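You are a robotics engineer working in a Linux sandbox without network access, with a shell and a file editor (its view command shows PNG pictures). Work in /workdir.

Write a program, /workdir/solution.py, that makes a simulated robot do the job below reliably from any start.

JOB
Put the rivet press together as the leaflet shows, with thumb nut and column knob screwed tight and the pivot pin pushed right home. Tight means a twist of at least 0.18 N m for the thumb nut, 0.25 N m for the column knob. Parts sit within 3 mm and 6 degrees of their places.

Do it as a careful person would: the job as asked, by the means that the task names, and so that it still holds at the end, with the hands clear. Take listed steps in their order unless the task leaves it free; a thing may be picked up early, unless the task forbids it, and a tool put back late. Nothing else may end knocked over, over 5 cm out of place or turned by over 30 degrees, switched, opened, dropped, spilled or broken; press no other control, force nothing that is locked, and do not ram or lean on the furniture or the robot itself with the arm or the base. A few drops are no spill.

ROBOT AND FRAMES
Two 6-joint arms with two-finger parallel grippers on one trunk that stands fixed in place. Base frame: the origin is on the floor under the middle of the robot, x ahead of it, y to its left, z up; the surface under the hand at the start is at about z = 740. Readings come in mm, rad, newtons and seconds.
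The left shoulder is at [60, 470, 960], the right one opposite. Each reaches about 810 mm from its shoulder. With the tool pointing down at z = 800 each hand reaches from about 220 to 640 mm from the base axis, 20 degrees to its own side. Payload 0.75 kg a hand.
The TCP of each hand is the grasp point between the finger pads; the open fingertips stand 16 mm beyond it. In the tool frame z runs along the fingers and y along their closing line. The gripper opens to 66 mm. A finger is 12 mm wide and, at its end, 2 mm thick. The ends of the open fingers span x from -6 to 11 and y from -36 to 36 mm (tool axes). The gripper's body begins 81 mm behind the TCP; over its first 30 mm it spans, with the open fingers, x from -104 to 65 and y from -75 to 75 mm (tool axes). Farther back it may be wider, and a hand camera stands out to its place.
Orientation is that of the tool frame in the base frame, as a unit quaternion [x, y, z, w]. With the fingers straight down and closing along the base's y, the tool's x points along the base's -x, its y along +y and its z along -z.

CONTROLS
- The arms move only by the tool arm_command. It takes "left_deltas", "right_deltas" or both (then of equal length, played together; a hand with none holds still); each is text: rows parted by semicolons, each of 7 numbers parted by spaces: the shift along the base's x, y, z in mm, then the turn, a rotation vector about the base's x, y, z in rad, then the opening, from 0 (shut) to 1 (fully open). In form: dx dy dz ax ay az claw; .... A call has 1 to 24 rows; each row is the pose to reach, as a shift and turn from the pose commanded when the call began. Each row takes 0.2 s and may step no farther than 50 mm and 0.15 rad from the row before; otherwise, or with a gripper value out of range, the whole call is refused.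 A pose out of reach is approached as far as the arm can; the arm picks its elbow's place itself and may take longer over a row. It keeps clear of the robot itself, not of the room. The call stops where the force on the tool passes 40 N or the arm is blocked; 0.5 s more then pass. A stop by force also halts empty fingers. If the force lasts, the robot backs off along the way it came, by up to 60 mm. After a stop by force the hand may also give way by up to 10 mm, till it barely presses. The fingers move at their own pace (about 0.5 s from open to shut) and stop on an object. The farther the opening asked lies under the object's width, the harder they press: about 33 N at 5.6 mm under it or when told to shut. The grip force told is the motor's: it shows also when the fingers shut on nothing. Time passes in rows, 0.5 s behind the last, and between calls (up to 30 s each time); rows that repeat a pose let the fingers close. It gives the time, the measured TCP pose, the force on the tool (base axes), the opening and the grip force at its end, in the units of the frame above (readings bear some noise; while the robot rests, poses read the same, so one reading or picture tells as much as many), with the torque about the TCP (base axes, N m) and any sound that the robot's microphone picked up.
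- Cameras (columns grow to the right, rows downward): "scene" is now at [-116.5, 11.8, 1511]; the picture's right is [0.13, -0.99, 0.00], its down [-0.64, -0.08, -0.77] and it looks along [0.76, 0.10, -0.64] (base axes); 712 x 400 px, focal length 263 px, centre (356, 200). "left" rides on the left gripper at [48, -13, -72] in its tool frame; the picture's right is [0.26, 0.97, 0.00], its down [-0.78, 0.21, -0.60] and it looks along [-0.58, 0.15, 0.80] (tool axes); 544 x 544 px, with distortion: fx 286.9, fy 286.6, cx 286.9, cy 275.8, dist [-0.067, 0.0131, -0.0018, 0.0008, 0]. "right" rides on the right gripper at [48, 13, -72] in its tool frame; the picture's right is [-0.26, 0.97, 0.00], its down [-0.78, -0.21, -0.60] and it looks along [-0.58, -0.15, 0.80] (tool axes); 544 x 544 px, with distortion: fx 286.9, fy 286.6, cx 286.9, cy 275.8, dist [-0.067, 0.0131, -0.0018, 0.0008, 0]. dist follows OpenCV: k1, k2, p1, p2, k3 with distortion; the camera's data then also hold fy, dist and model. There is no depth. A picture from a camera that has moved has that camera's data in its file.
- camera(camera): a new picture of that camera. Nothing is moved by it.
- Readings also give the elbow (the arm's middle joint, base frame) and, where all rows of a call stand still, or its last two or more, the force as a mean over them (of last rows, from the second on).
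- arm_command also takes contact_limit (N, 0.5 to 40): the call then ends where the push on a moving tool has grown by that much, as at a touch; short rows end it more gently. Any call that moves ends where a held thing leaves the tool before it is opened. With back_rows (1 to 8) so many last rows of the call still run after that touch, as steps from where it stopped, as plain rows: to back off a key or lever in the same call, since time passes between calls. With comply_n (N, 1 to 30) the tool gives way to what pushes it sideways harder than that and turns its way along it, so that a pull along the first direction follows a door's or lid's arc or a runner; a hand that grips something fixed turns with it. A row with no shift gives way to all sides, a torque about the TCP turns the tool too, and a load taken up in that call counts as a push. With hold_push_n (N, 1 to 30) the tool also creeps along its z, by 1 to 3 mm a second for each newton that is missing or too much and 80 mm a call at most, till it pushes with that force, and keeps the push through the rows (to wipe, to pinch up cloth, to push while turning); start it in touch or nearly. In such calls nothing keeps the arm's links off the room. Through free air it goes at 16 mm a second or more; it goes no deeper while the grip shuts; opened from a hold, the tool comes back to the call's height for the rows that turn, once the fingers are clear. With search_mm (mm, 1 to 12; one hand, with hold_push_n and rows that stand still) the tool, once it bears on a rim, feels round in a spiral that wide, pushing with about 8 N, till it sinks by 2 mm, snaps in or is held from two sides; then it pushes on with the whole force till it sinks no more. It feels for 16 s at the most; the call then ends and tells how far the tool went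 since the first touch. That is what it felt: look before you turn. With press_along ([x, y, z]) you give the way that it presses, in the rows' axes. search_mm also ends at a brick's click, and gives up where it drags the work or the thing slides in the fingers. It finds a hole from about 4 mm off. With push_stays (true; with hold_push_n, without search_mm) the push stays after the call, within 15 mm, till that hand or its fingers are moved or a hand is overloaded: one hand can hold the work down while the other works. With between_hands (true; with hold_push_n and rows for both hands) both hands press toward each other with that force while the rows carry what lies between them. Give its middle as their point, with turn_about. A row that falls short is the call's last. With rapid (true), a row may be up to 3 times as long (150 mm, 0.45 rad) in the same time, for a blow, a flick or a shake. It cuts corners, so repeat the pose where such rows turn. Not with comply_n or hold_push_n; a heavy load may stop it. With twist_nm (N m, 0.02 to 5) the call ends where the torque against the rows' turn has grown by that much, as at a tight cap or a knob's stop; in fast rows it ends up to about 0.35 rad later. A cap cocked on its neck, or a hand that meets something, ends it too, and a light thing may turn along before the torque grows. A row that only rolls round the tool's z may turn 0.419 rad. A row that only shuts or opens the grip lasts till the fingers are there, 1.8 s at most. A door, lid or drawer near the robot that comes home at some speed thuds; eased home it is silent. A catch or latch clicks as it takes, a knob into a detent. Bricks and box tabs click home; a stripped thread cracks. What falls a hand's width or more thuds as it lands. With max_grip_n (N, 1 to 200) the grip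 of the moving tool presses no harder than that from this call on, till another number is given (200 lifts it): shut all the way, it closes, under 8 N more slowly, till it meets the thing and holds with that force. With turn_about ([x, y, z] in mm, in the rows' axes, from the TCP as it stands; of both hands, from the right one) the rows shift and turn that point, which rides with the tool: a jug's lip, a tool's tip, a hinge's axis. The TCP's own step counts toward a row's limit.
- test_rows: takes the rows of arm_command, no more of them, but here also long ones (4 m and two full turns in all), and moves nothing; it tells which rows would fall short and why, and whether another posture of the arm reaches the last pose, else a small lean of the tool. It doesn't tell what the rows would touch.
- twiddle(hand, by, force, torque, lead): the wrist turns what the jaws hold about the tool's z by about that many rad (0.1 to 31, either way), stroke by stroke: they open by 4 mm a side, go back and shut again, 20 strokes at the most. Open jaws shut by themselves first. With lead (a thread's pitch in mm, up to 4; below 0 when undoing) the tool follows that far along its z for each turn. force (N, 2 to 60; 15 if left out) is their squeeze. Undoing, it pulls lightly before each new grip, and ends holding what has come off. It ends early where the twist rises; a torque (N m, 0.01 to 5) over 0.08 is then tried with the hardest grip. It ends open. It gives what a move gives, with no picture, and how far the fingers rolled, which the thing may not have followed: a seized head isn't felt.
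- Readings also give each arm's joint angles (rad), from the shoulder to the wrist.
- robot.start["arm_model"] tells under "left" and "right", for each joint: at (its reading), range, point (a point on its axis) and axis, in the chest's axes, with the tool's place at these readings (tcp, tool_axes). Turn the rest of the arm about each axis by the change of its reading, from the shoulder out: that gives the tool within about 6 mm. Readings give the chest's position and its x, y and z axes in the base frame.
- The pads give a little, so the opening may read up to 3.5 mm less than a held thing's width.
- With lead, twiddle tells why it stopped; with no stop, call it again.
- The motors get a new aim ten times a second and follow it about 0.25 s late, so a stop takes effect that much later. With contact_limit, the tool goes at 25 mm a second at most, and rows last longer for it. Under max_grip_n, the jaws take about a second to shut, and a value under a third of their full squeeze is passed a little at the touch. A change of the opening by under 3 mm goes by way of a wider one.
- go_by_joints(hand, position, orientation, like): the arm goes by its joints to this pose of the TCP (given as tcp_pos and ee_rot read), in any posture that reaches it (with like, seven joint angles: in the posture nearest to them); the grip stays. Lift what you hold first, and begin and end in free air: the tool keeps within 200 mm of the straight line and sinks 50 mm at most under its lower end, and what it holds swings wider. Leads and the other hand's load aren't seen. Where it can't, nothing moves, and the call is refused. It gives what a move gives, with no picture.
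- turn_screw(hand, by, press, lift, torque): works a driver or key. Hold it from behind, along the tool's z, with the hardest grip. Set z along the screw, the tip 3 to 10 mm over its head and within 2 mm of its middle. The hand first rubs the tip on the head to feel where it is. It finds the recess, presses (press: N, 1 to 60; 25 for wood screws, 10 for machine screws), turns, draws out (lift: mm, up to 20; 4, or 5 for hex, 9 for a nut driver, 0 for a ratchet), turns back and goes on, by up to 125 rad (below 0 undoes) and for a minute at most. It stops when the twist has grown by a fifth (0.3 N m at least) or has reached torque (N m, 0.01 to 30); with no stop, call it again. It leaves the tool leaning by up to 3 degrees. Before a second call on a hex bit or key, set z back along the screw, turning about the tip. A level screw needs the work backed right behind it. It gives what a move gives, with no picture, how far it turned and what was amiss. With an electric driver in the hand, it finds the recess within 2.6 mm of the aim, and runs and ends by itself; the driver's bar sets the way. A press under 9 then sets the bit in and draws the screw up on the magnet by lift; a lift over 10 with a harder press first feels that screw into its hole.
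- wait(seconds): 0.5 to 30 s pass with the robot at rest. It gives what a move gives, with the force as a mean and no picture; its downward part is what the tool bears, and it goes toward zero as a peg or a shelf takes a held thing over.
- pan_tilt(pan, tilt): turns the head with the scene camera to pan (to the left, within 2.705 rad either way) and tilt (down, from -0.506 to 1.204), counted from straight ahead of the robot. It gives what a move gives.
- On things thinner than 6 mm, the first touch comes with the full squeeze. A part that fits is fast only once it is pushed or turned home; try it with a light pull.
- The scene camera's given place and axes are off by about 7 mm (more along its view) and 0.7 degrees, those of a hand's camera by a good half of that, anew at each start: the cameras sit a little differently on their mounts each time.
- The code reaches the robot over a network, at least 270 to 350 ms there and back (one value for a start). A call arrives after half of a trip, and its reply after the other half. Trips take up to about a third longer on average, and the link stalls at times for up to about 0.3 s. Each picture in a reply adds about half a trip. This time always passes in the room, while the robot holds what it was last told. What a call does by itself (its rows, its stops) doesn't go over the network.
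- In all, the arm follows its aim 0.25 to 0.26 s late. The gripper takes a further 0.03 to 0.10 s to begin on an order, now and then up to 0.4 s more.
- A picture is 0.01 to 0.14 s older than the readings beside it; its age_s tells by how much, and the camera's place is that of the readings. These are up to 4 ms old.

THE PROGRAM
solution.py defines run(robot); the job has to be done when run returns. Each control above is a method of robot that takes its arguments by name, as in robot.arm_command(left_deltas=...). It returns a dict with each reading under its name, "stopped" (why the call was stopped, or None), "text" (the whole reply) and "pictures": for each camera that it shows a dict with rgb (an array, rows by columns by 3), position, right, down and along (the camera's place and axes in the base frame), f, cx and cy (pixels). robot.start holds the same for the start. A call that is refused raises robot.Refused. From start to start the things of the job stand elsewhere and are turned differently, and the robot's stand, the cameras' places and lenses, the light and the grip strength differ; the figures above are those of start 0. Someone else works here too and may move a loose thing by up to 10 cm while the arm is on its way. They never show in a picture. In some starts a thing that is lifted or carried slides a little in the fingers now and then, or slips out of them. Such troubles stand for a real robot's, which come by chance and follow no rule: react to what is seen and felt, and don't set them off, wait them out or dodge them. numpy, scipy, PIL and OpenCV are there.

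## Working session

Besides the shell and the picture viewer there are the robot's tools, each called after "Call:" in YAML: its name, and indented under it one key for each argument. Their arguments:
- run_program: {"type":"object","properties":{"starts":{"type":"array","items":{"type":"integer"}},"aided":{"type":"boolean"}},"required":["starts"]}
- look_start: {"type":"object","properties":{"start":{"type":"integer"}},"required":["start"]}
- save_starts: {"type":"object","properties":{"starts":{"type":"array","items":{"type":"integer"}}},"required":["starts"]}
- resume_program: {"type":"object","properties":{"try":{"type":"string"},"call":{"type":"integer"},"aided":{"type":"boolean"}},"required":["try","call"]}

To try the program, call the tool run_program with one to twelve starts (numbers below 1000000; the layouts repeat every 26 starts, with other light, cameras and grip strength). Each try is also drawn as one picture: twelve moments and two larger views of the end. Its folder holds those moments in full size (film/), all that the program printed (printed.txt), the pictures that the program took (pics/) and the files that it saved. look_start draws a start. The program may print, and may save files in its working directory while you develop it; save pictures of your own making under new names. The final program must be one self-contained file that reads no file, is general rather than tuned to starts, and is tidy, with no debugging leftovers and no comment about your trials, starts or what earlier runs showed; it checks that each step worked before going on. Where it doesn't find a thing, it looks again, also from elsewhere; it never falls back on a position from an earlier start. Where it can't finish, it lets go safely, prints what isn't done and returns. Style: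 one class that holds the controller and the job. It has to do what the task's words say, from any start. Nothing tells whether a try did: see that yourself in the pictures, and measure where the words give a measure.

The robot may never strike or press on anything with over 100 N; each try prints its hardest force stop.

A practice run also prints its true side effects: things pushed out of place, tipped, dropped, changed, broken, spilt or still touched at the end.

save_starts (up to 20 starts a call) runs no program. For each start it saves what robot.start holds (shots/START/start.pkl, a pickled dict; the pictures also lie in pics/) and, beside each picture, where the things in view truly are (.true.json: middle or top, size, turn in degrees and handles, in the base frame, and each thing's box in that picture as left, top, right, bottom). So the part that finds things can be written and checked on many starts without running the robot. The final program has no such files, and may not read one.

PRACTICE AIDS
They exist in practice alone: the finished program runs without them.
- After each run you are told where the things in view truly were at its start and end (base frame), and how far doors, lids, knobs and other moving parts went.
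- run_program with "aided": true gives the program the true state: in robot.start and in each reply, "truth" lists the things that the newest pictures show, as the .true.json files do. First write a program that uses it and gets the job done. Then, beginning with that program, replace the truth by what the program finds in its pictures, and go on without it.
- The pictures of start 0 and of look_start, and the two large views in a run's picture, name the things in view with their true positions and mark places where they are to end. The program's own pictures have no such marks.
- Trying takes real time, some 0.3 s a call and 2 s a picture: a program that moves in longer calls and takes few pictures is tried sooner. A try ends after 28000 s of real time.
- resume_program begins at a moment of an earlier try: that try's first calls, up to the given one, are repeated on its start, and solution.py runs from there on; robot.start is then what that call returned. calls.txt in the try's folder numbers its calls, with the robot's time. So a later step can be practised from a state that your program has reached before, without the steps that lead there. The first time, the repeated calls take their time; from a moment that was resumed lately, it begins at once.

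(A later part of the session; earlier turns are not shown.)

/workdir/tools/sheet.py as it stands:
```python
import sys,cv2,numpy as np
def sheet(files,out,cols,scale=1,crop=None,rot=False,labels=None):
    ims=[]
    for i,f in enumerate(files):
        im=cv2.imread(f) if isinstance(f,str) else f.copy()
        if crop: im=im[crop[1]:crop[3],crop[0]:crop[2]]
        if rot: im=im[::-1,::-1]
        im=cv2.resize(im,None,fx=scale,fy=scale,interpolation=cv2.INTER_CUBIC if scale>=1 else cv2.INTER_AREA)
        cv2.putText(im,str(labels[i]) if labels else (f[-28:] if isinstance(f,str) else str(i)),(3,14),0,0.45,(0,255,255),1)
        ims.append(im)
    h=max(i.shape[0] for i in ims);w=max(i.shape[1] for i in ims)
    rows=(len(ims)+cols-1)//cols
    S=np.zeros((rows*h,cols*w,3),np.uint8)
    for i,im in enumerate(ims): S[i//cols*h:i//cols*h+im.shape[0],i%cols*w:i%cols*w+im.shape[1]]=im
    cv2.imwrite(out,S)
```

View /workdir/v/a.png

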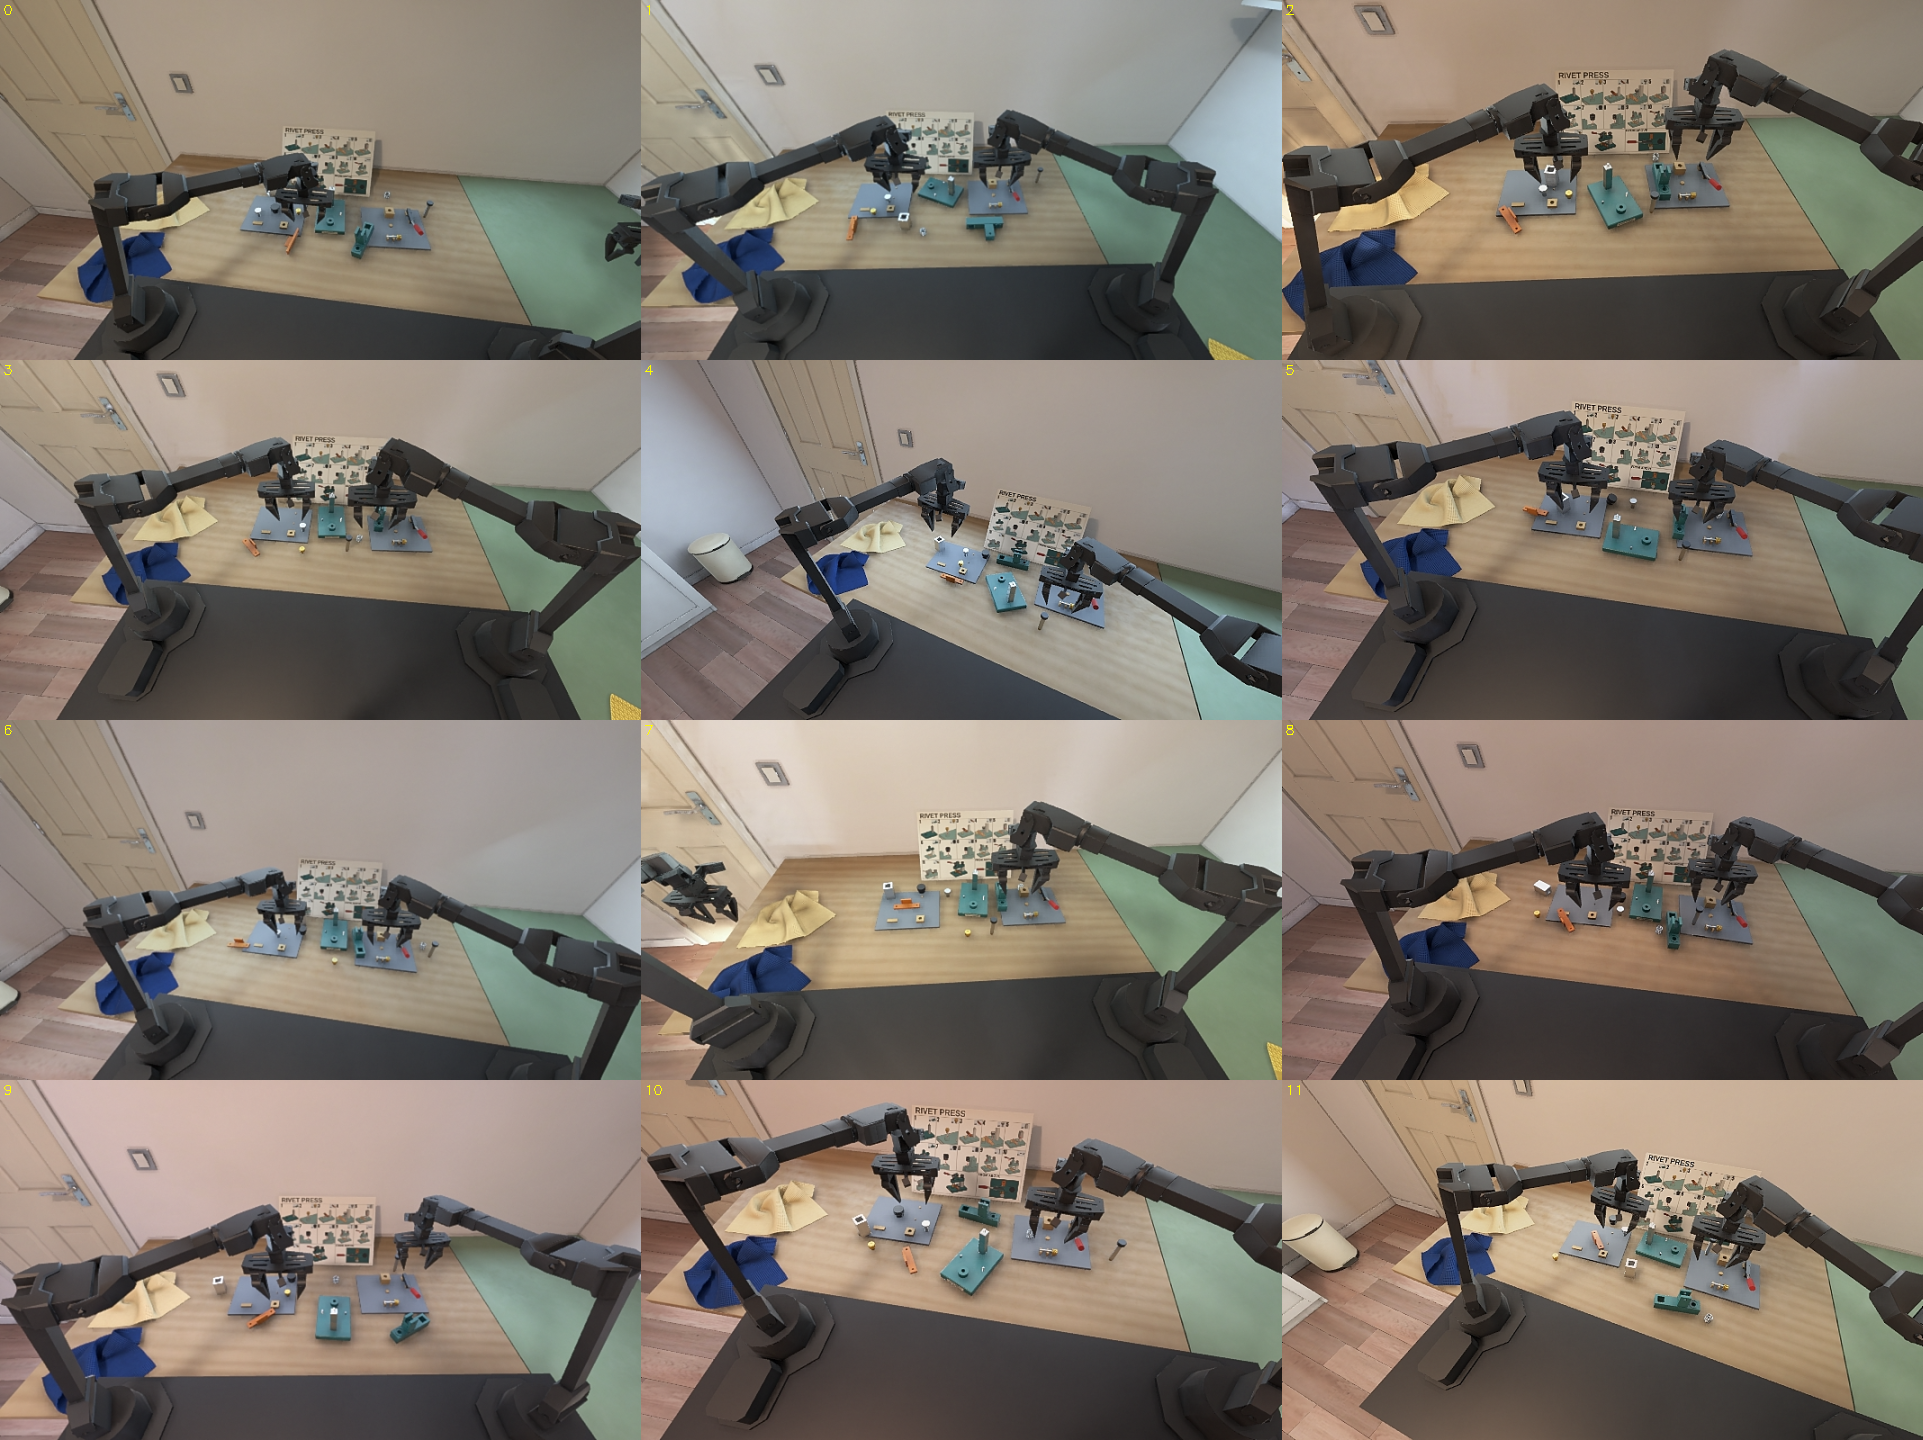

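```bash
cd /workdir; cat > tools/geo.py <<'E'
import numpy as np,cv2,pickle,json
def ray(p,u,v):
    if 'dist' in p:
        K=np.array([[p['f'],0,p['cx']],[0,p['fy'],p['cy']],[0,0,1.]])
        x,y=cv2.undistortPoints(np.array([[[u,v]]],float),K,np.array(p['dist'],float))[0,0]
    else: x,y=(u-p['cx'])/p['f'],(v-p['cy'])/p['f']
    d=x*np.array(p['right'])+y*np.array(p['down'])+np.array(p['along'])
    return np.array(p['position'],float),d/np.linalg.norm(d)
def tri(rs):
    A=sum(np.eye(3)-np.outer(d,d) for o,d in rs);b=sum((np.eye(3)-np.outer(d,d))@o for o,d in rs)
    return np.linalg.solve(A,b)
def onz(p,u,v,z):
    o,d=ray(p,u,v);return o+d*(z-o[2])/d[2]
E
python3 -c "
import sys;sys.path.insert(0,'tools')
from geo import *
P=pickle.load(open('shots/1/start.pkl','rb'))['pictures']
print(tri([ray(P['scene'],272,124),ray(P['left'],321,499)]))
print(tri([ray(P['scene'],370,124),ray(P['left'],64,484)]))
print(onz(P['left'],333,324,742),onz(P['left'],118,310,742))
"
```

```text
[1053.7944978   424.27411389  913.75339055]
[970.26910425 -92.15572993 953.0501067 ]
[624.88170998 340.69527949 742.        ] [691.4653647  -56.17479513 742.        ]
```

```bash
cd /workdir; cat > tools/ex.py <<'E'
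import numpy as np
from scipy.spatial.transform import Rotation as Rot
DOWN=np.diag([-1.,1,-1])
class Ex:
    def __init__(s,robot):
        s.r=robot; s.last=robot.start
        s.cmd={h:(np.array(s.last[h+'_tcp_pos'],float),Rot.from_quat(s.last[h+'_ee_rot']).as_matrix()) for h in('left','right')}
        s.claw={'left':1,'right':1}
    def meas(s,h): return np.array(s.last[h+'_tcp_pos'],float),Rot.from_quat(s.last[h+'_ee_rot']).as_matrix()
    def move(s,h,p=None,R=None,claw=None,step=40,astep=0.13,hold=0,**kw):
        p0,R0=s.cmd[h]
        p=p0 if p is None else np.array(p,float); R=R0 if R is None else R
        if claw is not None: s.claw[h]=claw
        w=Rot.from_matrix(R@R0.T).as_rotvec()
        n=int(max(1,np.ceil(np.linalg.norm(p-p0)/step),np.ceil(np.linalg.norm(w)/astep)))
        k=0
        while k<n:
            m=min(24-hold,n-k)
            rows=[list((p-p0)*i/n)+list(w*i/n)+[s.claw[h]] for i in list(range(1,m+1))+[m]*hold]
            s.last=s.r.arm_command(**{h+'_deltas':';'.join(' '.join('%.4f'%x for x in r) for r in rows)},**kw)
            k+=m
            if s.last['stopped']: print('STOP',s.last['stopped']);break
        s.cmd[h]=(p,R)
        return s.last
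def rot(x,y,z): return Rot.from_rotvec(np.radians([x,y,z])).as_matrix()
E
cat > solution.py <<'E'
import sys,os,time
print(os.getcwd())
try:
    print(os.listdir('/workdir'))
except Exception as e: print(e)
E
cat tools/ex.py >> solution.py; cat >> solution.py <<'E'
def run(robot):
    e=Ex(robot)
    print([a for a in dir(robot) if not a.startswith('__')])
    r=e.move('right',[330,-400,1050])
    print(r['text']); print(r.keys(), r['pictures'].keys())
    R=rot(0,0,-10)@rot(0,-40,0)@DOWN
    for p in ([500,150,950],[600,200,950],[600,100,950],[600,0,950]):
        r=e.move('left',p,R); print(p,r['left_tcp_pos'],r['left_ee_rot'],r['time'],r['pictures'].keys())
    r=robot.camera(camera='left');print(r['text'])
    r=robot.pan_tilt(pan=0.1,tilt=0.7);print(r['text'],r['pictures'].keys())
    r=robot.wait(seconds=0.5);print(r['text'],r['pictures'].keys())
    r=robot.test_rows(left_deltas='300 0 0 0 0 0 1; 600 0 0 0 0 0 1');print(r)
E
```

```text
(no output)
```

Call:
run_program:
  starts: [1]

```text
start 1: the program ran to its end; ended at 12 s after 9 calls; force stops 0; side effects: none; picture: runs/004_start1/film.png
truly, at the start (base frame, mm): press foot middle [569.0, 80.0, 805.0], turned 155.0 degrees; brass die middle [450.0, 354.0, 763.0], turned -60.0 degrees; edge guide middle [384.0, 425.0, 761.0], turned 5.0 degrees; column spacer middle [394.0, 213.0, 772.0], turned -93.0 degrees; press head middle [363.0, -103.0, 758.0], turned -179.0 degrees; return spring middle [356.0, 140.0, 753.0], turned -16.0 degrees; press ram middle [633.0, -380.0, 785.0], turned -123.0 degrees; press lever middle [543.0, -245.0, 785.0], turned -90.0 degrees; pivot pin middle [478.0, -159.0, 765.0], turned 158.0 degrees; thumb nut middle [517.0, 307.0, 767.0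], turned 77.0 degrees; column knob middle [678.0, 343.0, 758.0], turned 95.0 degrees; ram board middle [543.0, -170.0, 759.0], turned -90.0 degrees; die board middle [536.0, 341.0, 750.0], turned -90.0 degrees
truly, at the end (base frame, mm): press foot middle [569.0, 80.0, 805.0], turned 155.0 degrees; edge guide middle [384.0, 425.0, 761.0], turned 5.0 degrees; column spacer middle [394.0, 213.0, 772.0], turned -93.0 degrees; press head middle [363.0, -103.0, 758.0], turned -179.0 degrees; return spring middle [356.0, 140.0, 753.0], turned -16.0 degrees; press ram middle [633.0, -380.0, 785.0], turned -123.0 degrees; press lever middle [543.0, -245.0, 785.0], turned -90.0 degrees; pivot pin middle [478.0, -159.0, 765.0], turned 158.0 degrees; column knob middle [678.0, 343.0, 758.0], turned 95.0 degrees; leaflet middle [798.0, 135.0, 873.0], turned -94.0 degrees; ram board middle [543.0, -170.0, 759.0], turned -90.0 degrees; die board middle [536.0, 341.0, 750.0], turned -90.0 degrees
os', 'right_ee_rot', 'right_ft_force', 'right_torque', 'right_finger_gap', 'right_grasp_force', 'right_joint angles', 'right_elbow', "right joints allow a turn about the tool's z of", 'chest position', 'chest axes', 'head pan, tilt', 'pictures']) dict_keys([])
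[500, 150, 950] [498.2, 150.5, 956.4] [0.084, 0.936, -0.037, 0.341] 4.1 dict_keys([])
[600, 200, 950] [595.2, 200.6, 950.6] [0.087, 0.936, -0.035, 0.339] 5.5 dict_keys([])
[600, 100, 950] [598.1, 103.6, 947.6] [0.088, 0.937, -0.035, 0.338] 7.0 dict_keys([])
[600, 0, 950] [597.4, 24.3, 944.8] [0.086, 0.936, -0.034, 0.339] 8.5 dict_keys([])
taken
time: 10.3
left_tcp_pos: [597.4, 24.5, 945.5]
left_ee_rot: [0.085, 0.936, -0.033, 0.339]
left_ft_force: [-2.0, 2.9, 0.0]
left_torque: [-0.05, -0.09, -0.03]
left_finger_gap: 65.9
left_grasp_force: 0.1
left_joint angles: [0.798, 1.11, 0.0, 0.264, -0.403, 1.199, 0.653]
left_elbow: [263.4, 257.4, 1039.8]
right_tcp_pos: [328.1, -398.6, 1052.5]
right_ee_rot: [0.0, 1.0, 0.0, -0.01]
right_ft_force: [3.7, 0.8, 0.7]
right_torque: [-0.03, -0.02, -0.02]
right_finger_gap: 65.8
right_grasp_force: 0.1
right_joint angles: [0.257, -0.257, 0.0, 1.871, 0.005, 1.546, 0.255]
right_elbow: [38.2, -474.9, 1263.7]
chest position: [0.1, 0.1, 959.8]
chest axes: [[1.0, 0.0, 0.0], [0.0, 1.0, 0.0], [0.0, 0.0, 1.0]]
head pan, tilt: [0.098, 0.7] dict_keys([])
time: 11.7
left_tcp_pos: [597.3, 24.3, 945.5]
left_ee_rot: [0.085, 0.936, -0.033, 0.339]
left_ft_force: [-1.5, 1.7, 0.8]
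left_mean force: [-2.21, 2.48, 0.4]
left_torque: [-0.05, -0.06, -0.03]
left_finger_gap: 65.9
left_grasp_force: 0.1
left_joint angles: [0.798, 1.11, 0.0, 0.264, -0.403, 1.199, 0.653]
left_elbow: [263.4, 257.4, 1039.8]
right_tcp_pos: [328.0, -398.6, 1052.5]
right_ee_rot: [0.0, 1.0, 0.0, -0.01]
right_ft_force: [2.3, 0.2, 0.7]
right_mean force: [2.44, 0.69, 0.45]
right_torque: [0.0, 0.01, -0.03]
right_finger_gap: 65.8
right_grasp_force: 0.1
right_joint angles: [0.257, -0.257, 0.0, 1.871, 0.005, 1.546, 0.255]
right_elbow: [38.2, -474.9, 1263.7]
chest position: [0.1, 0.1, 959.8]
chest axes: [[1.0, 0.0, 0.0], [0.0, 1.0, 0.0], [0.0, 0.0, 1.0]]
head pan, tilt: [0.098, 0.7] dict_keys([])
{'stopped': None, 'text': 'left hand would fall short: row 1, 2 (row 1: the arm is stretched; short by 300.0 mm and 0.0 rad; no clear posture reaches the last pose from here)', 'left hand would fall short': 'row 1, 2 (row 1: the arm is stretched; short by 300.0 mm and 0.0 rad; no clear posture reaches the last pose from here)', 'pictures': {}}
```

```bash
cd /workdir; ls -R runs/004_start1; head -c 2200 runs/004_start1/printed.txt; cat runs/004_start1/calls.txt | cut -c1-200
```

```text
runs/004_start1:
calls.txt
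film
film.png
pics
printed.txt
solution.py

runs/004_start1/film:
00_0s.png
01_0s.png
02_6s.png
03_6s.png
04_6s.png
05_6s.png
06_12s.png
07_12s.png
08_12s.png
09_12s.png
10_12s.png
11_12s.png

runs/004_start1/pics:
000_left.json
000_left.png
000_right.json
000_right.png
000_scene.json
000_scene.png
007_left.json
007_left.png
/workdir/runs/004_start1
['shots', 'solution.py', 'v', 'tools', 'pics', 'start0', 'runs']
['Refused', '_answer', '_n', 'start']
time: 2.1
left_tcp_pos: [314.1, 164.3, 1052.0]
left_ee_rot: [0.0, 1.0, 0.003, -0.003]
left_ft_force: [2.4, -1.6, 1.5]
left_torque: [0.05, 0.09, 0.02]
left_finger_gap: 65.9
left_grasp_force: 0.1
left_joint angles: [0.878, 0.134, 0.0, 1.429, 0.0, 1.585, 0.876]
left_elbow: [120.5, 393.7, 1250.8]
right_tcp_pos: [329.6, -396.8, 1052.8]
right_ee_rot: [-0.002, 1.0, 0.0, -0.009]
right_ft_force: [3.3, 1.8, 2.6]
right_torque: [0.0, -0.02, -0.02]
right_finger_gap: 65.8
right_grasp_force: 0.0
right_joint angles: [0.262, -0.251, 0.0, 1.864, 0.005, 1.546, 0.258]
right_elbow: [44.3, -473.3, 1266.7]
right joints allow a turn about the tool's z of: [2.793, -3.316]
chest position: [0.1, 0.1, 959.8]
chest axes: [[1.0, 0.0, 0.0], [0.0, 1.0, 0.0], [0.0, 0.0, 1.0]]
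head pan, tilt: [-0.019, 0.764]
dict_keys(['stopped', 'text', 'time', 'left_tcp_pos', 'left_ee_rot', 'left_ft_force', 'left_torque', 'left_finger_gap', 'left_grasp_force', 'left_joint angles', 'left_elbow', 'right_tcp_pos', 'right_ee_rot', 'right_ft_force', 'right_torque', 'right_finger_gap', 'right_grasp_force', 'right_joint angles', 'right_elbow', "right joints allow a turn about the tool's z of", 'chest position', 'chest axes', 'head pan, tilt', 'pictures']) dict_keys([])
[500, 150, 950] [498.2, 150.5, 956.4] [0.084, 0.936, -0.037, 0.341] 4.1 dict_keys([])
[600, 200, 950] [595.2, 200.6, 950.6] [0.087, 0.936, -0.035, 0.339] 5.5 dict_keys([])
[600, 100, 950] [598.1, 103.6, 947.6] [0.088, 0.937, -0.035, 0.338] 7.0 dict_keys([])
[600, 0, 950] [597.4, 24.3, 944.8] [0.086, 0.936, -0.034, 0.339] 8.5 dict_keys([])
taken
time: 10.3
left_tcp_pos: [597.4, 24.5, 945.5]
left_ee_rot: [0.085, 0.936, -0.033, 0.339]
left_ft_force: [-2.0, 2.9, 0.0]
left_torque: [-0.05, -0.09, -0.03]
left_finger_gap: 65.9
left_grasp_force: 0.1
left_joint angles: [0.798, 1.11, 0.0, 0.264, -0.403, 1.199, 0.653]
left_elbow: [263.4, 257.4, 1039.8]
right_tcp_pos: [328.1, -398.6, 1052.5]
right_ee_rot: [0.0, 1.0, 0.0, -0.01]
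right_ft_force: [3.7, 0.8, 0.7]
right_torque: [-0.03, -0.02, -0.02]
right_finger_gap: 65.8
right_grasp_force: 0.11 2.1 s arm_command
2 4.1 s arm_command
3 5.5 s arm_command
4 7.0 s arm_command
5 8.5 s arm_command
6 8.8 s camera
7 10.3 s pan_tilt
8 11.7 s wait
9 12.0 s test_rows
```

View /workdir/runs/004_start1/film.png

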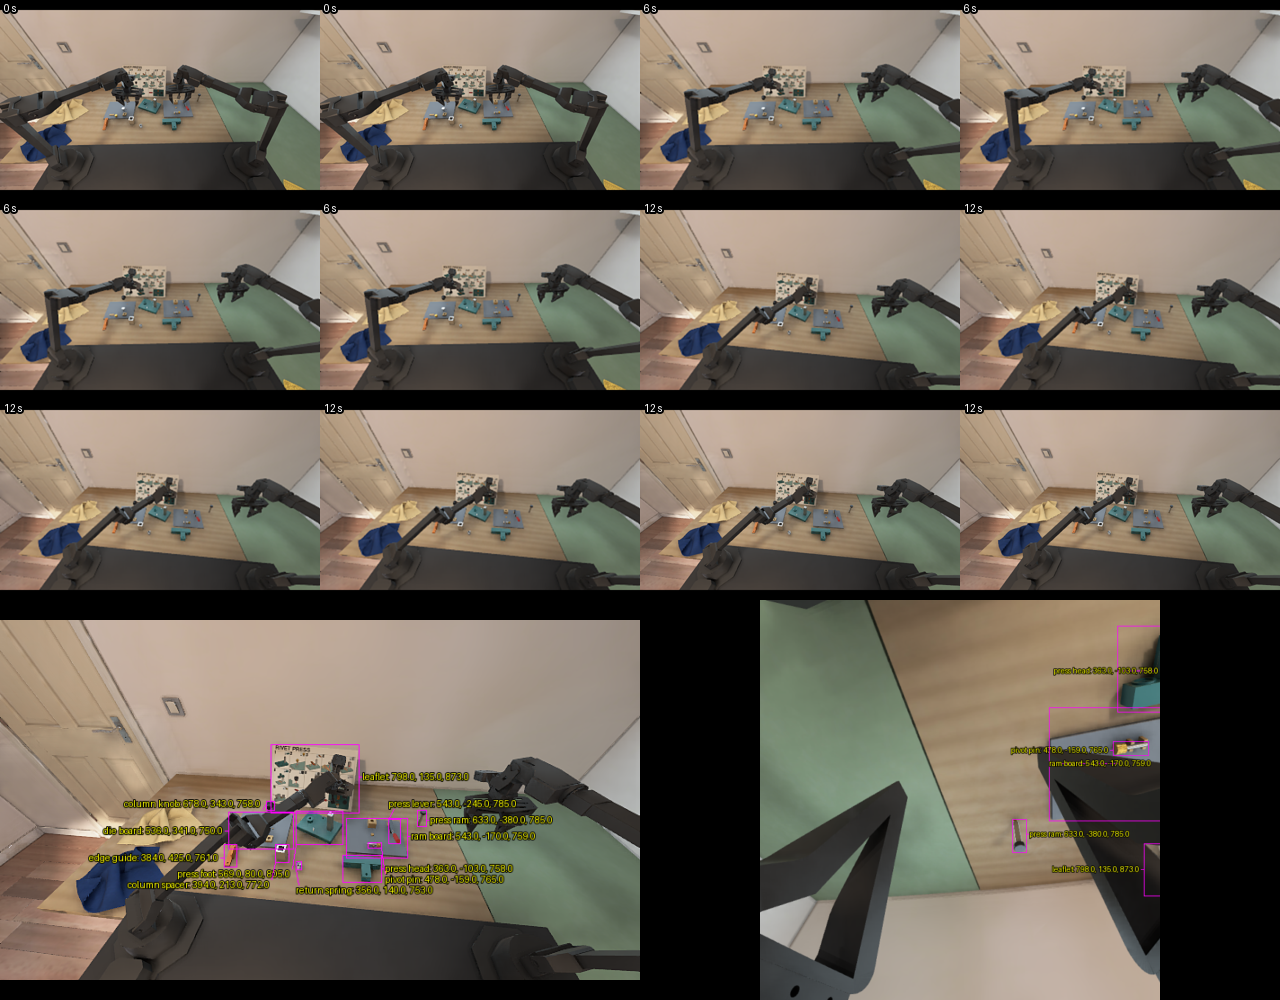

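```bash
cd /workdir; cat > solution.py <<'E'
import sys
sys.path.insert(0,'/workdir/tools')
from ex import *
def run(robot):
    e=Ex(robot)
    r=e.move('right',[330,-400,1050])
    R=rot(0,0,-20)@rot(0,-42,0)@rot(0,0,12)@DOWN
    e.move('left',[560,250,980],R)
    e.move('left',[660,150,910],R); robot.camera(camera='left')
    for p in ([740,280,960],[740,200,960],[730,120,960],[715,50,960],[715,50,900],[720,120,895],[730,200,895],[730,280,895],[715,250,830],[715,170,830]):
        r=e.move('left',p,R); print(p,r['left_tcp_pos'],r['left_ee_rot'],r['time'])
        robot.camera(camera='left')
    e.move('left',[650,200,950],R)
E
```

```text
(no output)
```

Call:
run_program:
  starts: [1]

```text
start 1: the program ran to its end; ended at 26 s after 25 calls; force stops 0; side effects: none; picture: runs/005_start1/film.png
truly, at the start (base frame, mm): press foot middle [569.0, 80.0, 805.0], turned 155.0 degrees; brass die middle [450.0, 354.0, 763.0], turned -60.0 degrees; edge guide middle [384.0, 425.0, 761.0], turned 5.0 degrees; column spacer middle [394.0, 213.0, 772.0], turned -93.0 degrees; press head middle [363.0, -103.0, 758.0], turned -179.0 degrees; return spring middle [356.0, 140.0, 753.0], turned -16.0 degrees; press ram middle [633.0, -380.0, 785.0], turned -123.0 degrees; press lever middle [543.0, -245.0, 785.0], turned -90.0 degrees; pivot pin middle [478.0, -159.0, 765.0], turned 158.0 degrees; thumb nut middle [517.0, 307.0, 767.0], turned 77.0 degrees; column knob middle [678.0, 343.0, 758.0], turned 95.0 degrees; ram board middle [543.0, -170.0, 759.0], turned -90.0 degrees; die board middle [536.0, 341.0, 750.0], turned -90.0 degrees
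truly, at the end (base frame, mm): press foot middle [569.0, 80.0, 805.0], turned 155.0 degrees; brass die middle [450.0, 354.0, 763.0], turned -60.0 degrees; edge guide middle [384.0, 425.0, 761.0], turned 5.0 degrees; column spacer middle [394.0, 213.0, 772.0], turned -93.0 degrees; press head middle [363.0, -103.0, 758.0], turned -179.0 degrees; return spring middle [356.0, 140.0, 753.0], turned -16.0 degrees; press ram middle [633.0, -380.0, 785.0], turned -123.0 degrees; press lever middle [543.0, -245.0, 785.0], turned -90.0 degrees; pivot pin middle [478.0, -159.0, 765.0], turned 158.0 degrees; thumb nut middle [517.0, 307.0, 767.0], turned 77.0 degrees; column knob middle [678.0, 343.0, 758.0], turned 95.0 degrees; die board middle [536.0, 341.0, 750.0], turned -90.0 degrees; leaflet middle [798.0, 135.0, 873.0], turned -94.0 degrees; ram board middle [543.0, -170.0, 759.0], turned -90.0 degrees
[740, 280, 960] [736.1, 279.8, 956.7] [0.067, 0.931, -0.103, 0.343] 8.4
[740, 200, 960] [737.1, 219.7, 954.9] [0.068, 0.931, -0.104, 0.343] 10.3
[730, 120, 960] [734.3, 212.5, 954.4] [0.068, 0.931, -0.104, 0.343] 11.8
[715, 50, 960] [730.0, 200.5, 953.5] [0.069, 0.931, -0.103, 0.343] 13.3
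[715, 50, 900] [723.7, 200.9, 865.7] [0.068, 0.939, -0.097, 0.324] 15.0
[720, 120, 895] [730.2, 269.0, 859.7] [0.068, 0.939, -0.099, 0.323] 16.7
[730, 200, 895] [739.2, 348.6, 859.4] [0.067, 0.938, -0.103, 0.323] 18.6
[730, 280, 895] [740.0, 428.5, 861.1] [0.065, 0.937, -0.106, 0.325] 20.3
[715, 250, 830] [727.0, 401.7, 823.5] [0.067, 0.932, -0.106, 0.34] 22.0
[715, 170, 830] [723.6, 322.8, 825.7] [0.067, 0.932, -0.106, 0.339] 23.7
```

```bash
cd /workdir; ls runs/005_start1/pics/*.png; python3 -c "
import sys,glob;sys.path.insert(0,'tools')
from sheet import *
fs=sorted(glob.glob('runs/005_start1/pics/*left.png'))[1:]
sheet([fs[i] for i in (0,1,2,5,6,10)],'v/a.png',3,1.2,rot=True)
"
```

```text
runs/005_start1/pics/000_left.png
runs/005_start1/pics/000_right.png
runs/005_start1/pics/000_scene.png
runs/005_start1/pics/005_left.png
runs/005_start1/pics/007_left.png
runs/005_start1/pics/009_left.png
runs/005_start1/pics/012_left.png
runs/005_start1/pics/014_left.png
runs/005_start1/pics/016_left.png
runs/005_start1/pics/018_left.png
runs/005_start1/pics/021_left.png
runs/005_start1/pics/023_left.png
runs/005_start1/pics/025_left.png
runs/005_start1/pics/028_left.png
```

View /workdir/v/a.png

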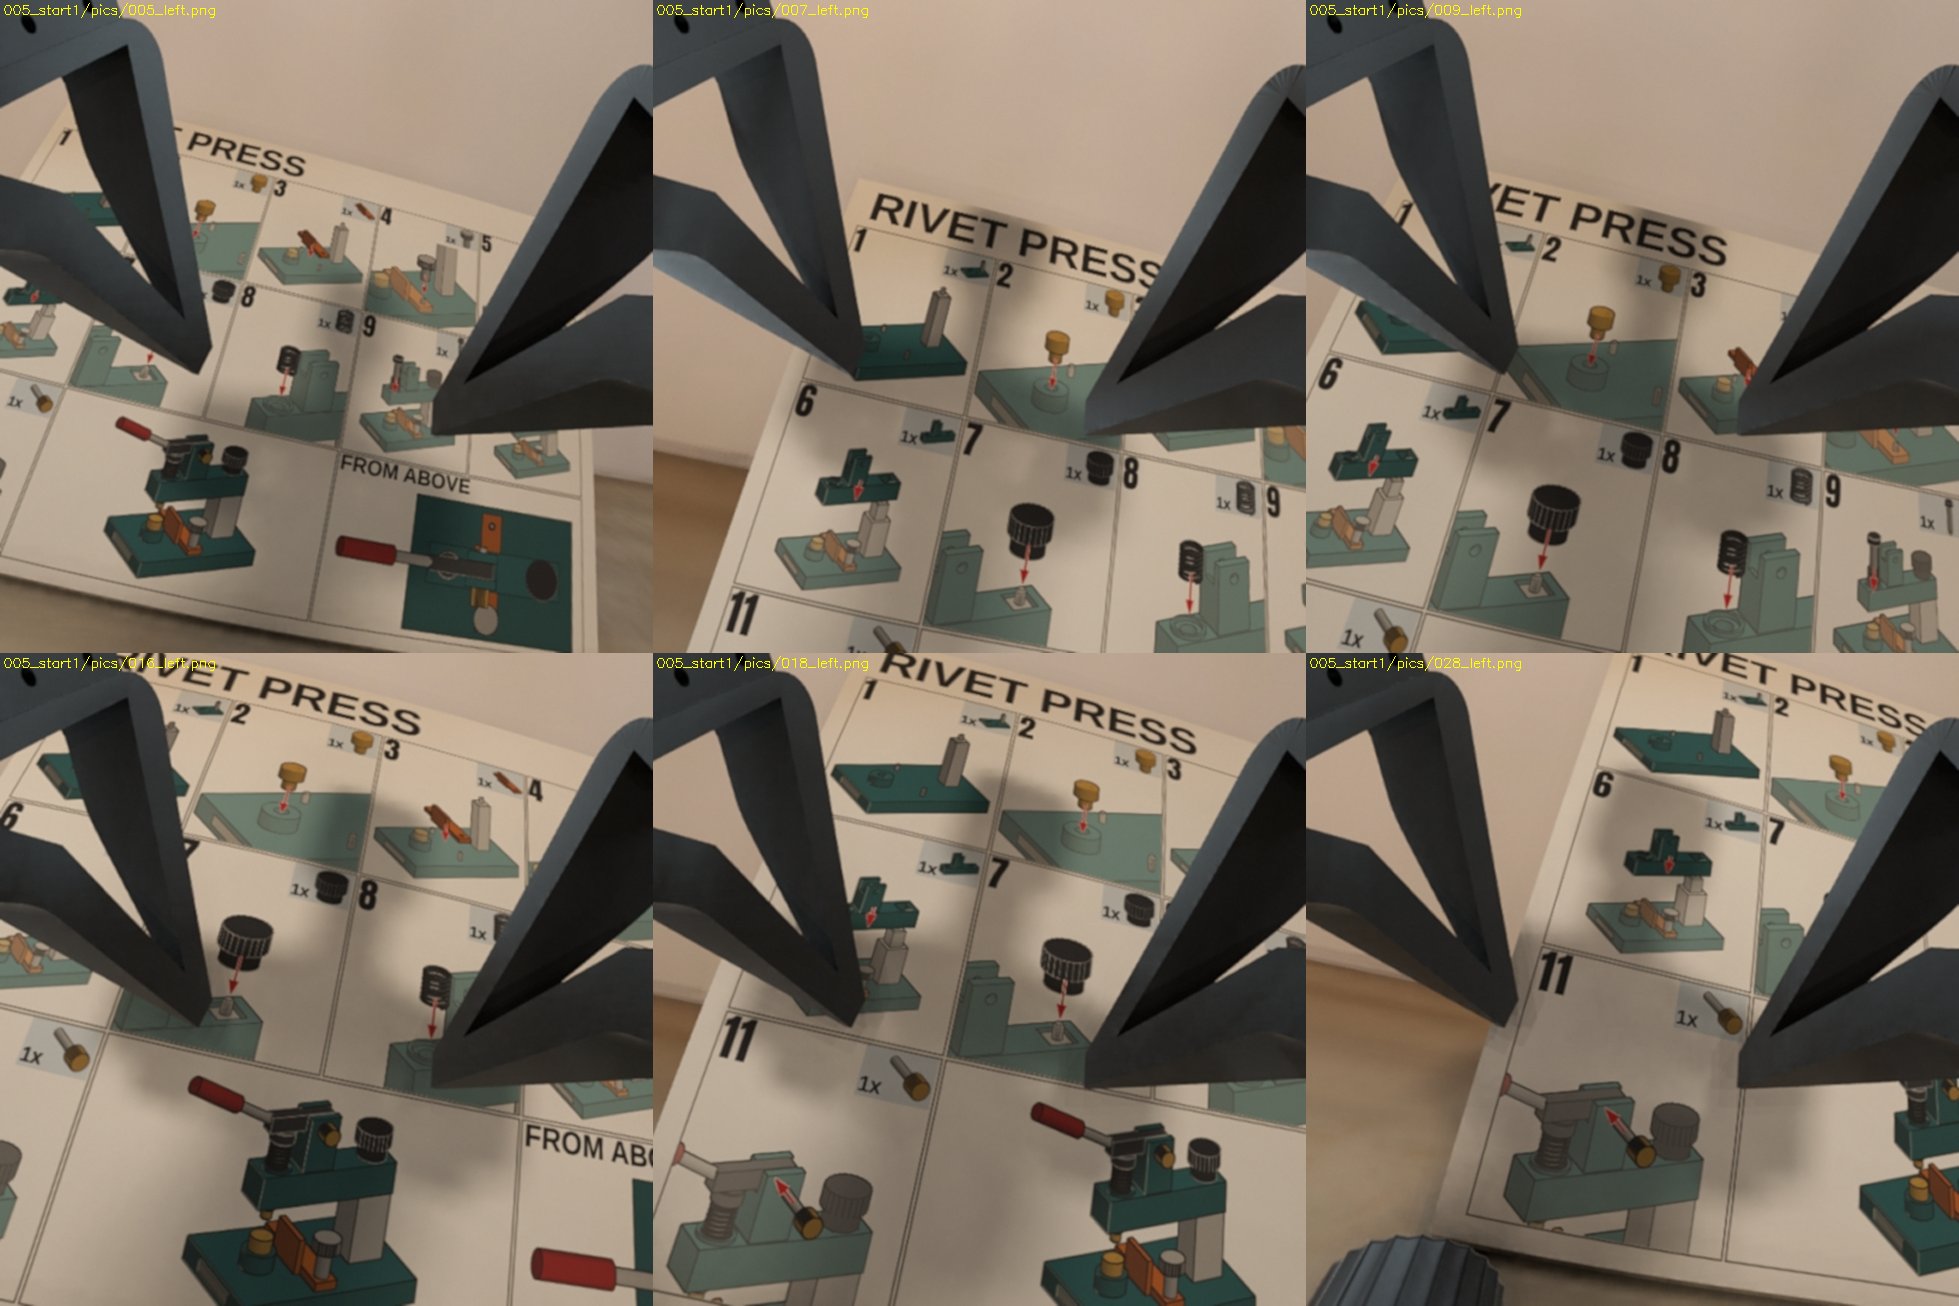

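```bash
cd /workdir; cat > tools/kin.py <<'E'
import numpy as np
from scipy.spatial.transform import Rotation as Rot
def Rx(a): c,s=np.cos(a),np.sin(a); return np.array([[1,0,0],[0,c,-s],[0,s,c]])
def Ry(a): c,s=np.cos(a),np.sin(a); return np.array([[c,0,s],[0,1,0],[-s,0,c]])
def Rz(a): c,s=np.cos(a),np.sin(a); return np.array([[c,-s,0],[s,c,0],[0,0,1]])
SIDE={'left':1,'right':-1}
FL=np.array([[0,0,1],[0,1,0],[-1,0,0.]])  # tool axes in last link
LO=np.array([-3.054,-1.815,0.035,-3.054,-1.833,-3.054]);HI=np.array([3.054,1.222,3.107,3.054,2.199,3.054])
def q6(q): return np.array([q[0],q[1],q[3],q[4],q[5],q[6]])
def fk(h,q,frames=False):
    s=SIDE[h];S=np.array([60,470*s,960.])
    R1=Rz(-s*q[0]);R2=R1@Ry(q[1]);E=S+R2@[60,0,300]
    R3=R2@Ry(q[2]-np.pi/2);W=E+R3@[300,0,0]
    R4=R3@Rx(-s*q[3]);R5=R4@Ry(q[4]);R6=R5@Rx(-s*q[5])
    P=W+R6@[199.7,0,0]
    if frames: return P,R6@FL,np.array([S,S,E,W,W,W]),np.array([[0,0,-s],R1[:,1],R1[:,1],-s*R3[:,0],R4[:,1],-s*R5[:,0]])
    return P,R6@FL
def ik(h,p,R):
    s=SIDE[h];S=np.array([60,470*s,960.]);W=np.array(p)-199.7*R[:,2]-S
    a=np.arctan2(W[1],W[0]);r=np.hypot(W[0],W[1]);d=np.linalg.norm(W);L=np.hypot(60,300);o=np.arctan2(60,300)
    if d>604: return None
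    bend=np.arccos((d*d-L*L-300**2)/(2*L*300))
    up=np.arctan2(r,W[2])-np.arctan2(300*np.sin(bend),L+300*np.cos(bend))
    q2=up-o;q3=bend+o
    M=(Rz(a)@Ry(q2+q3-np.pi/2)).T@R@FL.T
    q5=np.arccos(np.clip(M[0,0],-1,1));q4=np.arctan2(M[1,0],-M[2,0]);q66=np.arctan2(M[0,1],M[0,2])
    return np.array([-s*a,q2,q3,-s*q4,q5,-s*q66])
E
python3 -c "
import sys,pickle;sys.path.insert(0,'tools')
from kin import *
np.set_printoptions(precision=3,suppress=True)
for s in range(4):
  d=pickle.load(open(f'shots/{s}/start.pkl','rb'))
  for h in SIDE:
    q=q6(d['arm_model'][h]['at']);P,R=fk(h,q);Rm=Rot.from_quat(d[h+'_ee_rot']).as_matrix()
    print(P-d[h+'_tcp_pos'],Rot.from_matrix(R@Rm.T).as_rotvec(),ik(h,P,R)-q)
P,R=fk('left',q6([0.798, 1.11, 0.0, 0.264, -0.403, 1.199, 0.653]));print(P,Rot.from_matrix(R).as_quat())
"

```

```text
[ 0.156 -0.45  -0.442] [ 0.     0.002 -0.001] [ 0.  0.  0. -0. -0.  0.]
[ 0.166 -0.365 -0.202] [0.001 0.001 0.001] [ 0.  0.  0.  0. -0. -0.]
[ 0.269 -0.434 -0.19 ] [-0.    -0.001 -0.001] [ 0. -0.  0. -0.  0.  0.]
[ 0.066  0.359 -0.076] [-0.     0.001  0.   ] [ 0.  0. -0.  0.  0.  0.]
[-0.043 -0.349 -0.215] [-0.     0.001 -0.001] [ 0.  0. -0.  0.  0.  0.]
[0.152 0.281 0.044] [ 0.     0.001 -0.   ] [ 0. -0.  0.  0.  0. -0.]
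[ 0.091 -0.324 -0.261] [0.001 0.001 0.   ] [ 0.  0. -0.  0.  0. -0.]
[ 0.294  0.397 -0.222] [-0.001  0.001  0.001] [ 0.  0.  0.  0. -0.  0.]
[596.899  23.912 944.653] [ 0.086  0.937 -0.033  0.338]
```

```bash
cd /workdir; cat > tools/ex.py <<'E'
import numpy as np,pickle
from scipy.spatial.transform import Rotation as Rot
from kin import *
np.set_printoptions(precision=2,suppress=True,linewidth=200)
DOWN=np.diag([-1.,1,-1])
def rot(x,y,z): return Rot.from_rotvec(np.radians([x,y,z])).as_matrix()
class Rec:
    def __init__(s,robot):
        s.robot=robot;s.start=robot.start;s.Refused=robot.Refused;s.f=open('log.pkl','wb');s.put('start',{},robot.start)
    def put(s,n,k,r): pickle.dump((n,k,r),s.f);s.f.flush()
    def __getattr__(s,n):
        def f(**k):
            r=getattr(s.robot,n)(**k);s.put(n,k,r);return r
        return f
def load(d):
    out=[];f=open(d+'/log.pkl','rb')
    while True:
        try: out.append(pickle.load(f))
        except EOFError: return out
def ok(h,p,R,m=0.03):
    q=ik(h,p,R)
    return q is not None and q[2]>0.33 and np.all(q>LO+m) and np.all(q<HI-m)
CAMA={'left':np.array([-.58,.15,.80]),'right':np.array([-.58,-.15,.80])};CAMP={'left':np.array([48,-13,-72.]),'right':np.array([48,13,-72.])}
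def lookpose(h,target,dist,az,el,roll=0):
    """camera looks at target from dist, heading az, depression el"""
    d=rot(0,0,az)@rot(0,el,0)@[1,0,0]
    a=CAMA[h]/np.linalg.norm(CAMA[h])
    R0=rot(0,0,az)@rot(0,el-54,0)@rot(0,0,-14.5*SIDE[h])@DOWN
    R=Rot.from_rotvec(d*np.radians(roll)).as_matrix()@R0
    return np.array(target)-dist*(R@a)-R@CAMP[h],R
class Ex:
    def __init__(s,robot):
        s.r=Rec(robot); s.last=robot.start
        s.cmd={h:s.meas(h) for h in('left','right')}
        s.claw={'left':1,'right':1}
    def meas(s,h): return np.array(s.last[h+'_tcp_pos'],float),Rot.from_quat(s.last[h+'_ee_rot']).as_matrix()
    def cam(s,h): s.last=s.r.camera(camera=h);return s.last['pictures'][h]
    def move(s,h,p=None,R=None,claw=None,step=40,astep=0.13,hold=0,**kw):
        p0,R0=s.cmd[h]
        p=p0 if p is None else np.array(p,float); R=R0 if R is None else R
        if not ok(h,p,R): print('unreachable',h,p);return None
        if claw is not None: s.claw[h]=claw
        w=Rot.from_matrix(R@R0.T).as_rotvec()
        n=int(max(1,np.ceil(np.linalg.norm(p-p0)/step),np.ceil(np.linalg.norm(w)/astep)))
        k=0
        while k<n:
            m=min(24-hold,n-k)
            rows=[list((p-p0)*i/n)+list(w*i/n)+[s.claw[h]] for i in list(range(1,m+1))+[m]*hold]
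            s.last=s.r.arm_command(**{h+'_deltas':';'.join(' '.join('%.4f'%x for x in r) for r in rows)},**kw)
            k+=m
            if s.last['stopped']: print('STOP',s.last['stopped']);s.cmd[h]=s.meas(h);return s.last
        s.cmd[h]=(p,R)
        if 'short' in s.last['text']: print('SHORT',[l for l in s.last['text'].split('\n') if 'short' in l]);s.cmd[h]=s.meas(h)
        return s.last
    def look(s,h,target,dist,az,el,roll=0):
        p,R=lookpose(h,target,dist,az,el,roll)
        if s.move(h,p,R) is None: return None
        return s.cam(h)
E
cat > solution.py <<'E'
import sys
sys.path.insert(0,'/workdir/tools')
from ex import *
def run(robot):
    e=Ex(robot)
    r=e.move('right',[330,-400,1050])
    print([t for t in e.cam('scene') and e.last['truth'] if t['name']=='leaflet'] if 'truth' in e.last else None)
    e.look('left',[800,240,900],330,-10,20)
    t=[t for t in e.last['truth'] if t['name']=='leaflet'];print(t)
    c=np.array(t[0]['centre'])
    for dy,dz in ((20,70),(-60,70),(-140,70),(-140,0),(-60,0),(-90,-70),(10,-70)):
        e.look('left',c+[dz*0.25,dy,dz],150,-22,20)
E
python3 -c "
import sys;sys.path.insert(0,'tools')
from ex import *
for dy,dz in ((20,70),(-60,70),(-140,70),(-140,0),(-60,0),(-90,-70),(10,-70)):
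  p,R=lookpose('left',np.array([800,235,873])+[dz*0.25,dy,dz],150,-22,20);print(p,ik('left',p,R),R@CAMA['left'])
"
```

```text
[761.9  278.08 960.38] None [ 0.88 -0.35 -0.33]
[761.9  198.08 960.38] None [ 0.88 -0.35 -0.33]
[761.9  118.08 960.38] None [ 0.88 -0.35 -0.33]
[744.4  118.08 890.38] None [ 0.88 -0.35 -0.33]
[744.4  198.08 890.38] None [ 0.88 -0.35 -0.33]
[726.9  168.08 820.38] None [ 0.88 -0.35 -0.33]
[726.9  268.08 820.38] [ 0.28  1.08  0.71  0.09  0.77 -0.4 ] [ 0.88 -0.35 -0.33]
```

```bash
cd /workdir; cat > solution.py <<'E'
import sys
sys.path.insert(0,'/workdir/tools')
from ex import *
def run(robot):
    e=Ex(robot)
    r=e.move('right',[330,-400,1050])
    e.look('left',[800,240,930],330,-10,10)
    t=[t for t in e.last['truth'] if t['name']=='leaflet'];print(t)
    c=np.array(t[0]['centre'])
    for dy,dz in ((20,70),(-60,70),(-140,70),(-140,10),(-60,10),(-90,-50),(10,-50)):
        for d in range(140,300,10):
            el=0 if dz>20 else 10 if dz>0 else 25
            if ok('left',*lookpose('left',c+[dz*0.25,dy,dz],d,-22,el)): break
        print(d)
        e.look('left',c+[dz*0.25,dy,dz],d,-22,el)
E
```

```text
(no output)
```

Call:
run_program:
  starts: [24]
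  aided: true

```text
start 24: the program ran to its end; ended at 18 s after 15 calls; force stops 0; side effects: none; picture: runs/006_start24/film.png
truly, at the start (base frame, mm): press foot middle [467.0, 185.0, 805.0], turned 74.0 degrees; brass die middle [433.0, 545.0, 754.0], turned 137.0 degrees; edge guide middle [394.0, 346.0, 756.0], turned 40.0 degrees; column spacer middle [639.0, 442.0, 781.0], turned 176.0 degrees; press head middle [545.0, 15.0, 793.0], turned -90.0 degrees; return spring middle [395.0, -96.0, 753.0], turned -144.0 degrees; press ram middle [612.0, 108.0, 785.0], turned -109.0 degrees; press lever middle [543.0, -145.0, 785.0], turned -90.0 degrees; pivot pin middle [478.0, -59.0, 765.0], turned 160.0 degrees; thumb nut middle [524.0, 248.0, 758.0], turned -91.0 degrees; column knob middle [615.0, 348.0, 764.0], turned -127.0 degrees; ram board middle [543.0, -70.0, 759.0], turned -90.0 degrees; die board middle [543.0, 430.0, 750.0], turned -90.0 degrees
truly, at the end (base frame, mm): press foot middle [467.0, 185.0, 805.0], turned 74.0 degrees; edge guide middle [394.0, 346.0, 756.0], turned 40.0 degrees; press head middle [545.0, 15.0, 793.0], turned -90.0 degrees; return spring middle [395.0, -96.0, 753.0], turned -144.0 degrees; press ram middle [612.0, 108.0, 785.0], turned -109.0 degrees; press lever middle [543.0, -145.0, 785.0], turned -90.0 degrees; pivot pin middle [478.0, -59.0, 765.0], turned 160.0 degrees; thumb nut middle [524.0, 248.0, 758.0], turned -91.0 degrees; column knob middle [615.0, 348.0, 764.0], turned -127.0 degrees; leaflet middle [781.0, 53.0, 873.0], turned -95.0 degrees; ram board middle [543.0, -70.0, 759.0], turned -90.0 degrees; die board middle [543.0, 430.0, 750.0], turned -90.0 degrees
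[{'name': 'leaflet', 'centre': [781.0, 53.0, 873.0], 'size': [420.0, 193.0, 265.0], 'yaw': -95.0, 'tilt': 0, 'foot_top_z': [740.0, 1005.0]}]
170
220
280
290
230
290
unreachable left [596.09  33.27 902.88]
230
```

```bash
cd /workdir; python3 -c "
import sys,glob;sys.path.insert(0,'tools')
from sheet import *
fs=sorted(glob.glob('runs/006_start24/pics/*left.png'))[1:]
print(fs)
sheet([fs[i] for i in (1,2,5,6)],'v/a.png',2,1.7,rot=True,crop=(30,100,514,480))
"
```

```text
['runs/006_start24/pics/003_left.png', 'runs/006_start24/pics/006_left.png', 'runs/006_start24/pics/008_left.png', 'runs/006_start24/pics/011_left.png', 'runs/006_start24/pics/013_left.png', 'runs/006_start24/pics/015_left.png', 'runs/006_start24/pics/018_left.png']
```

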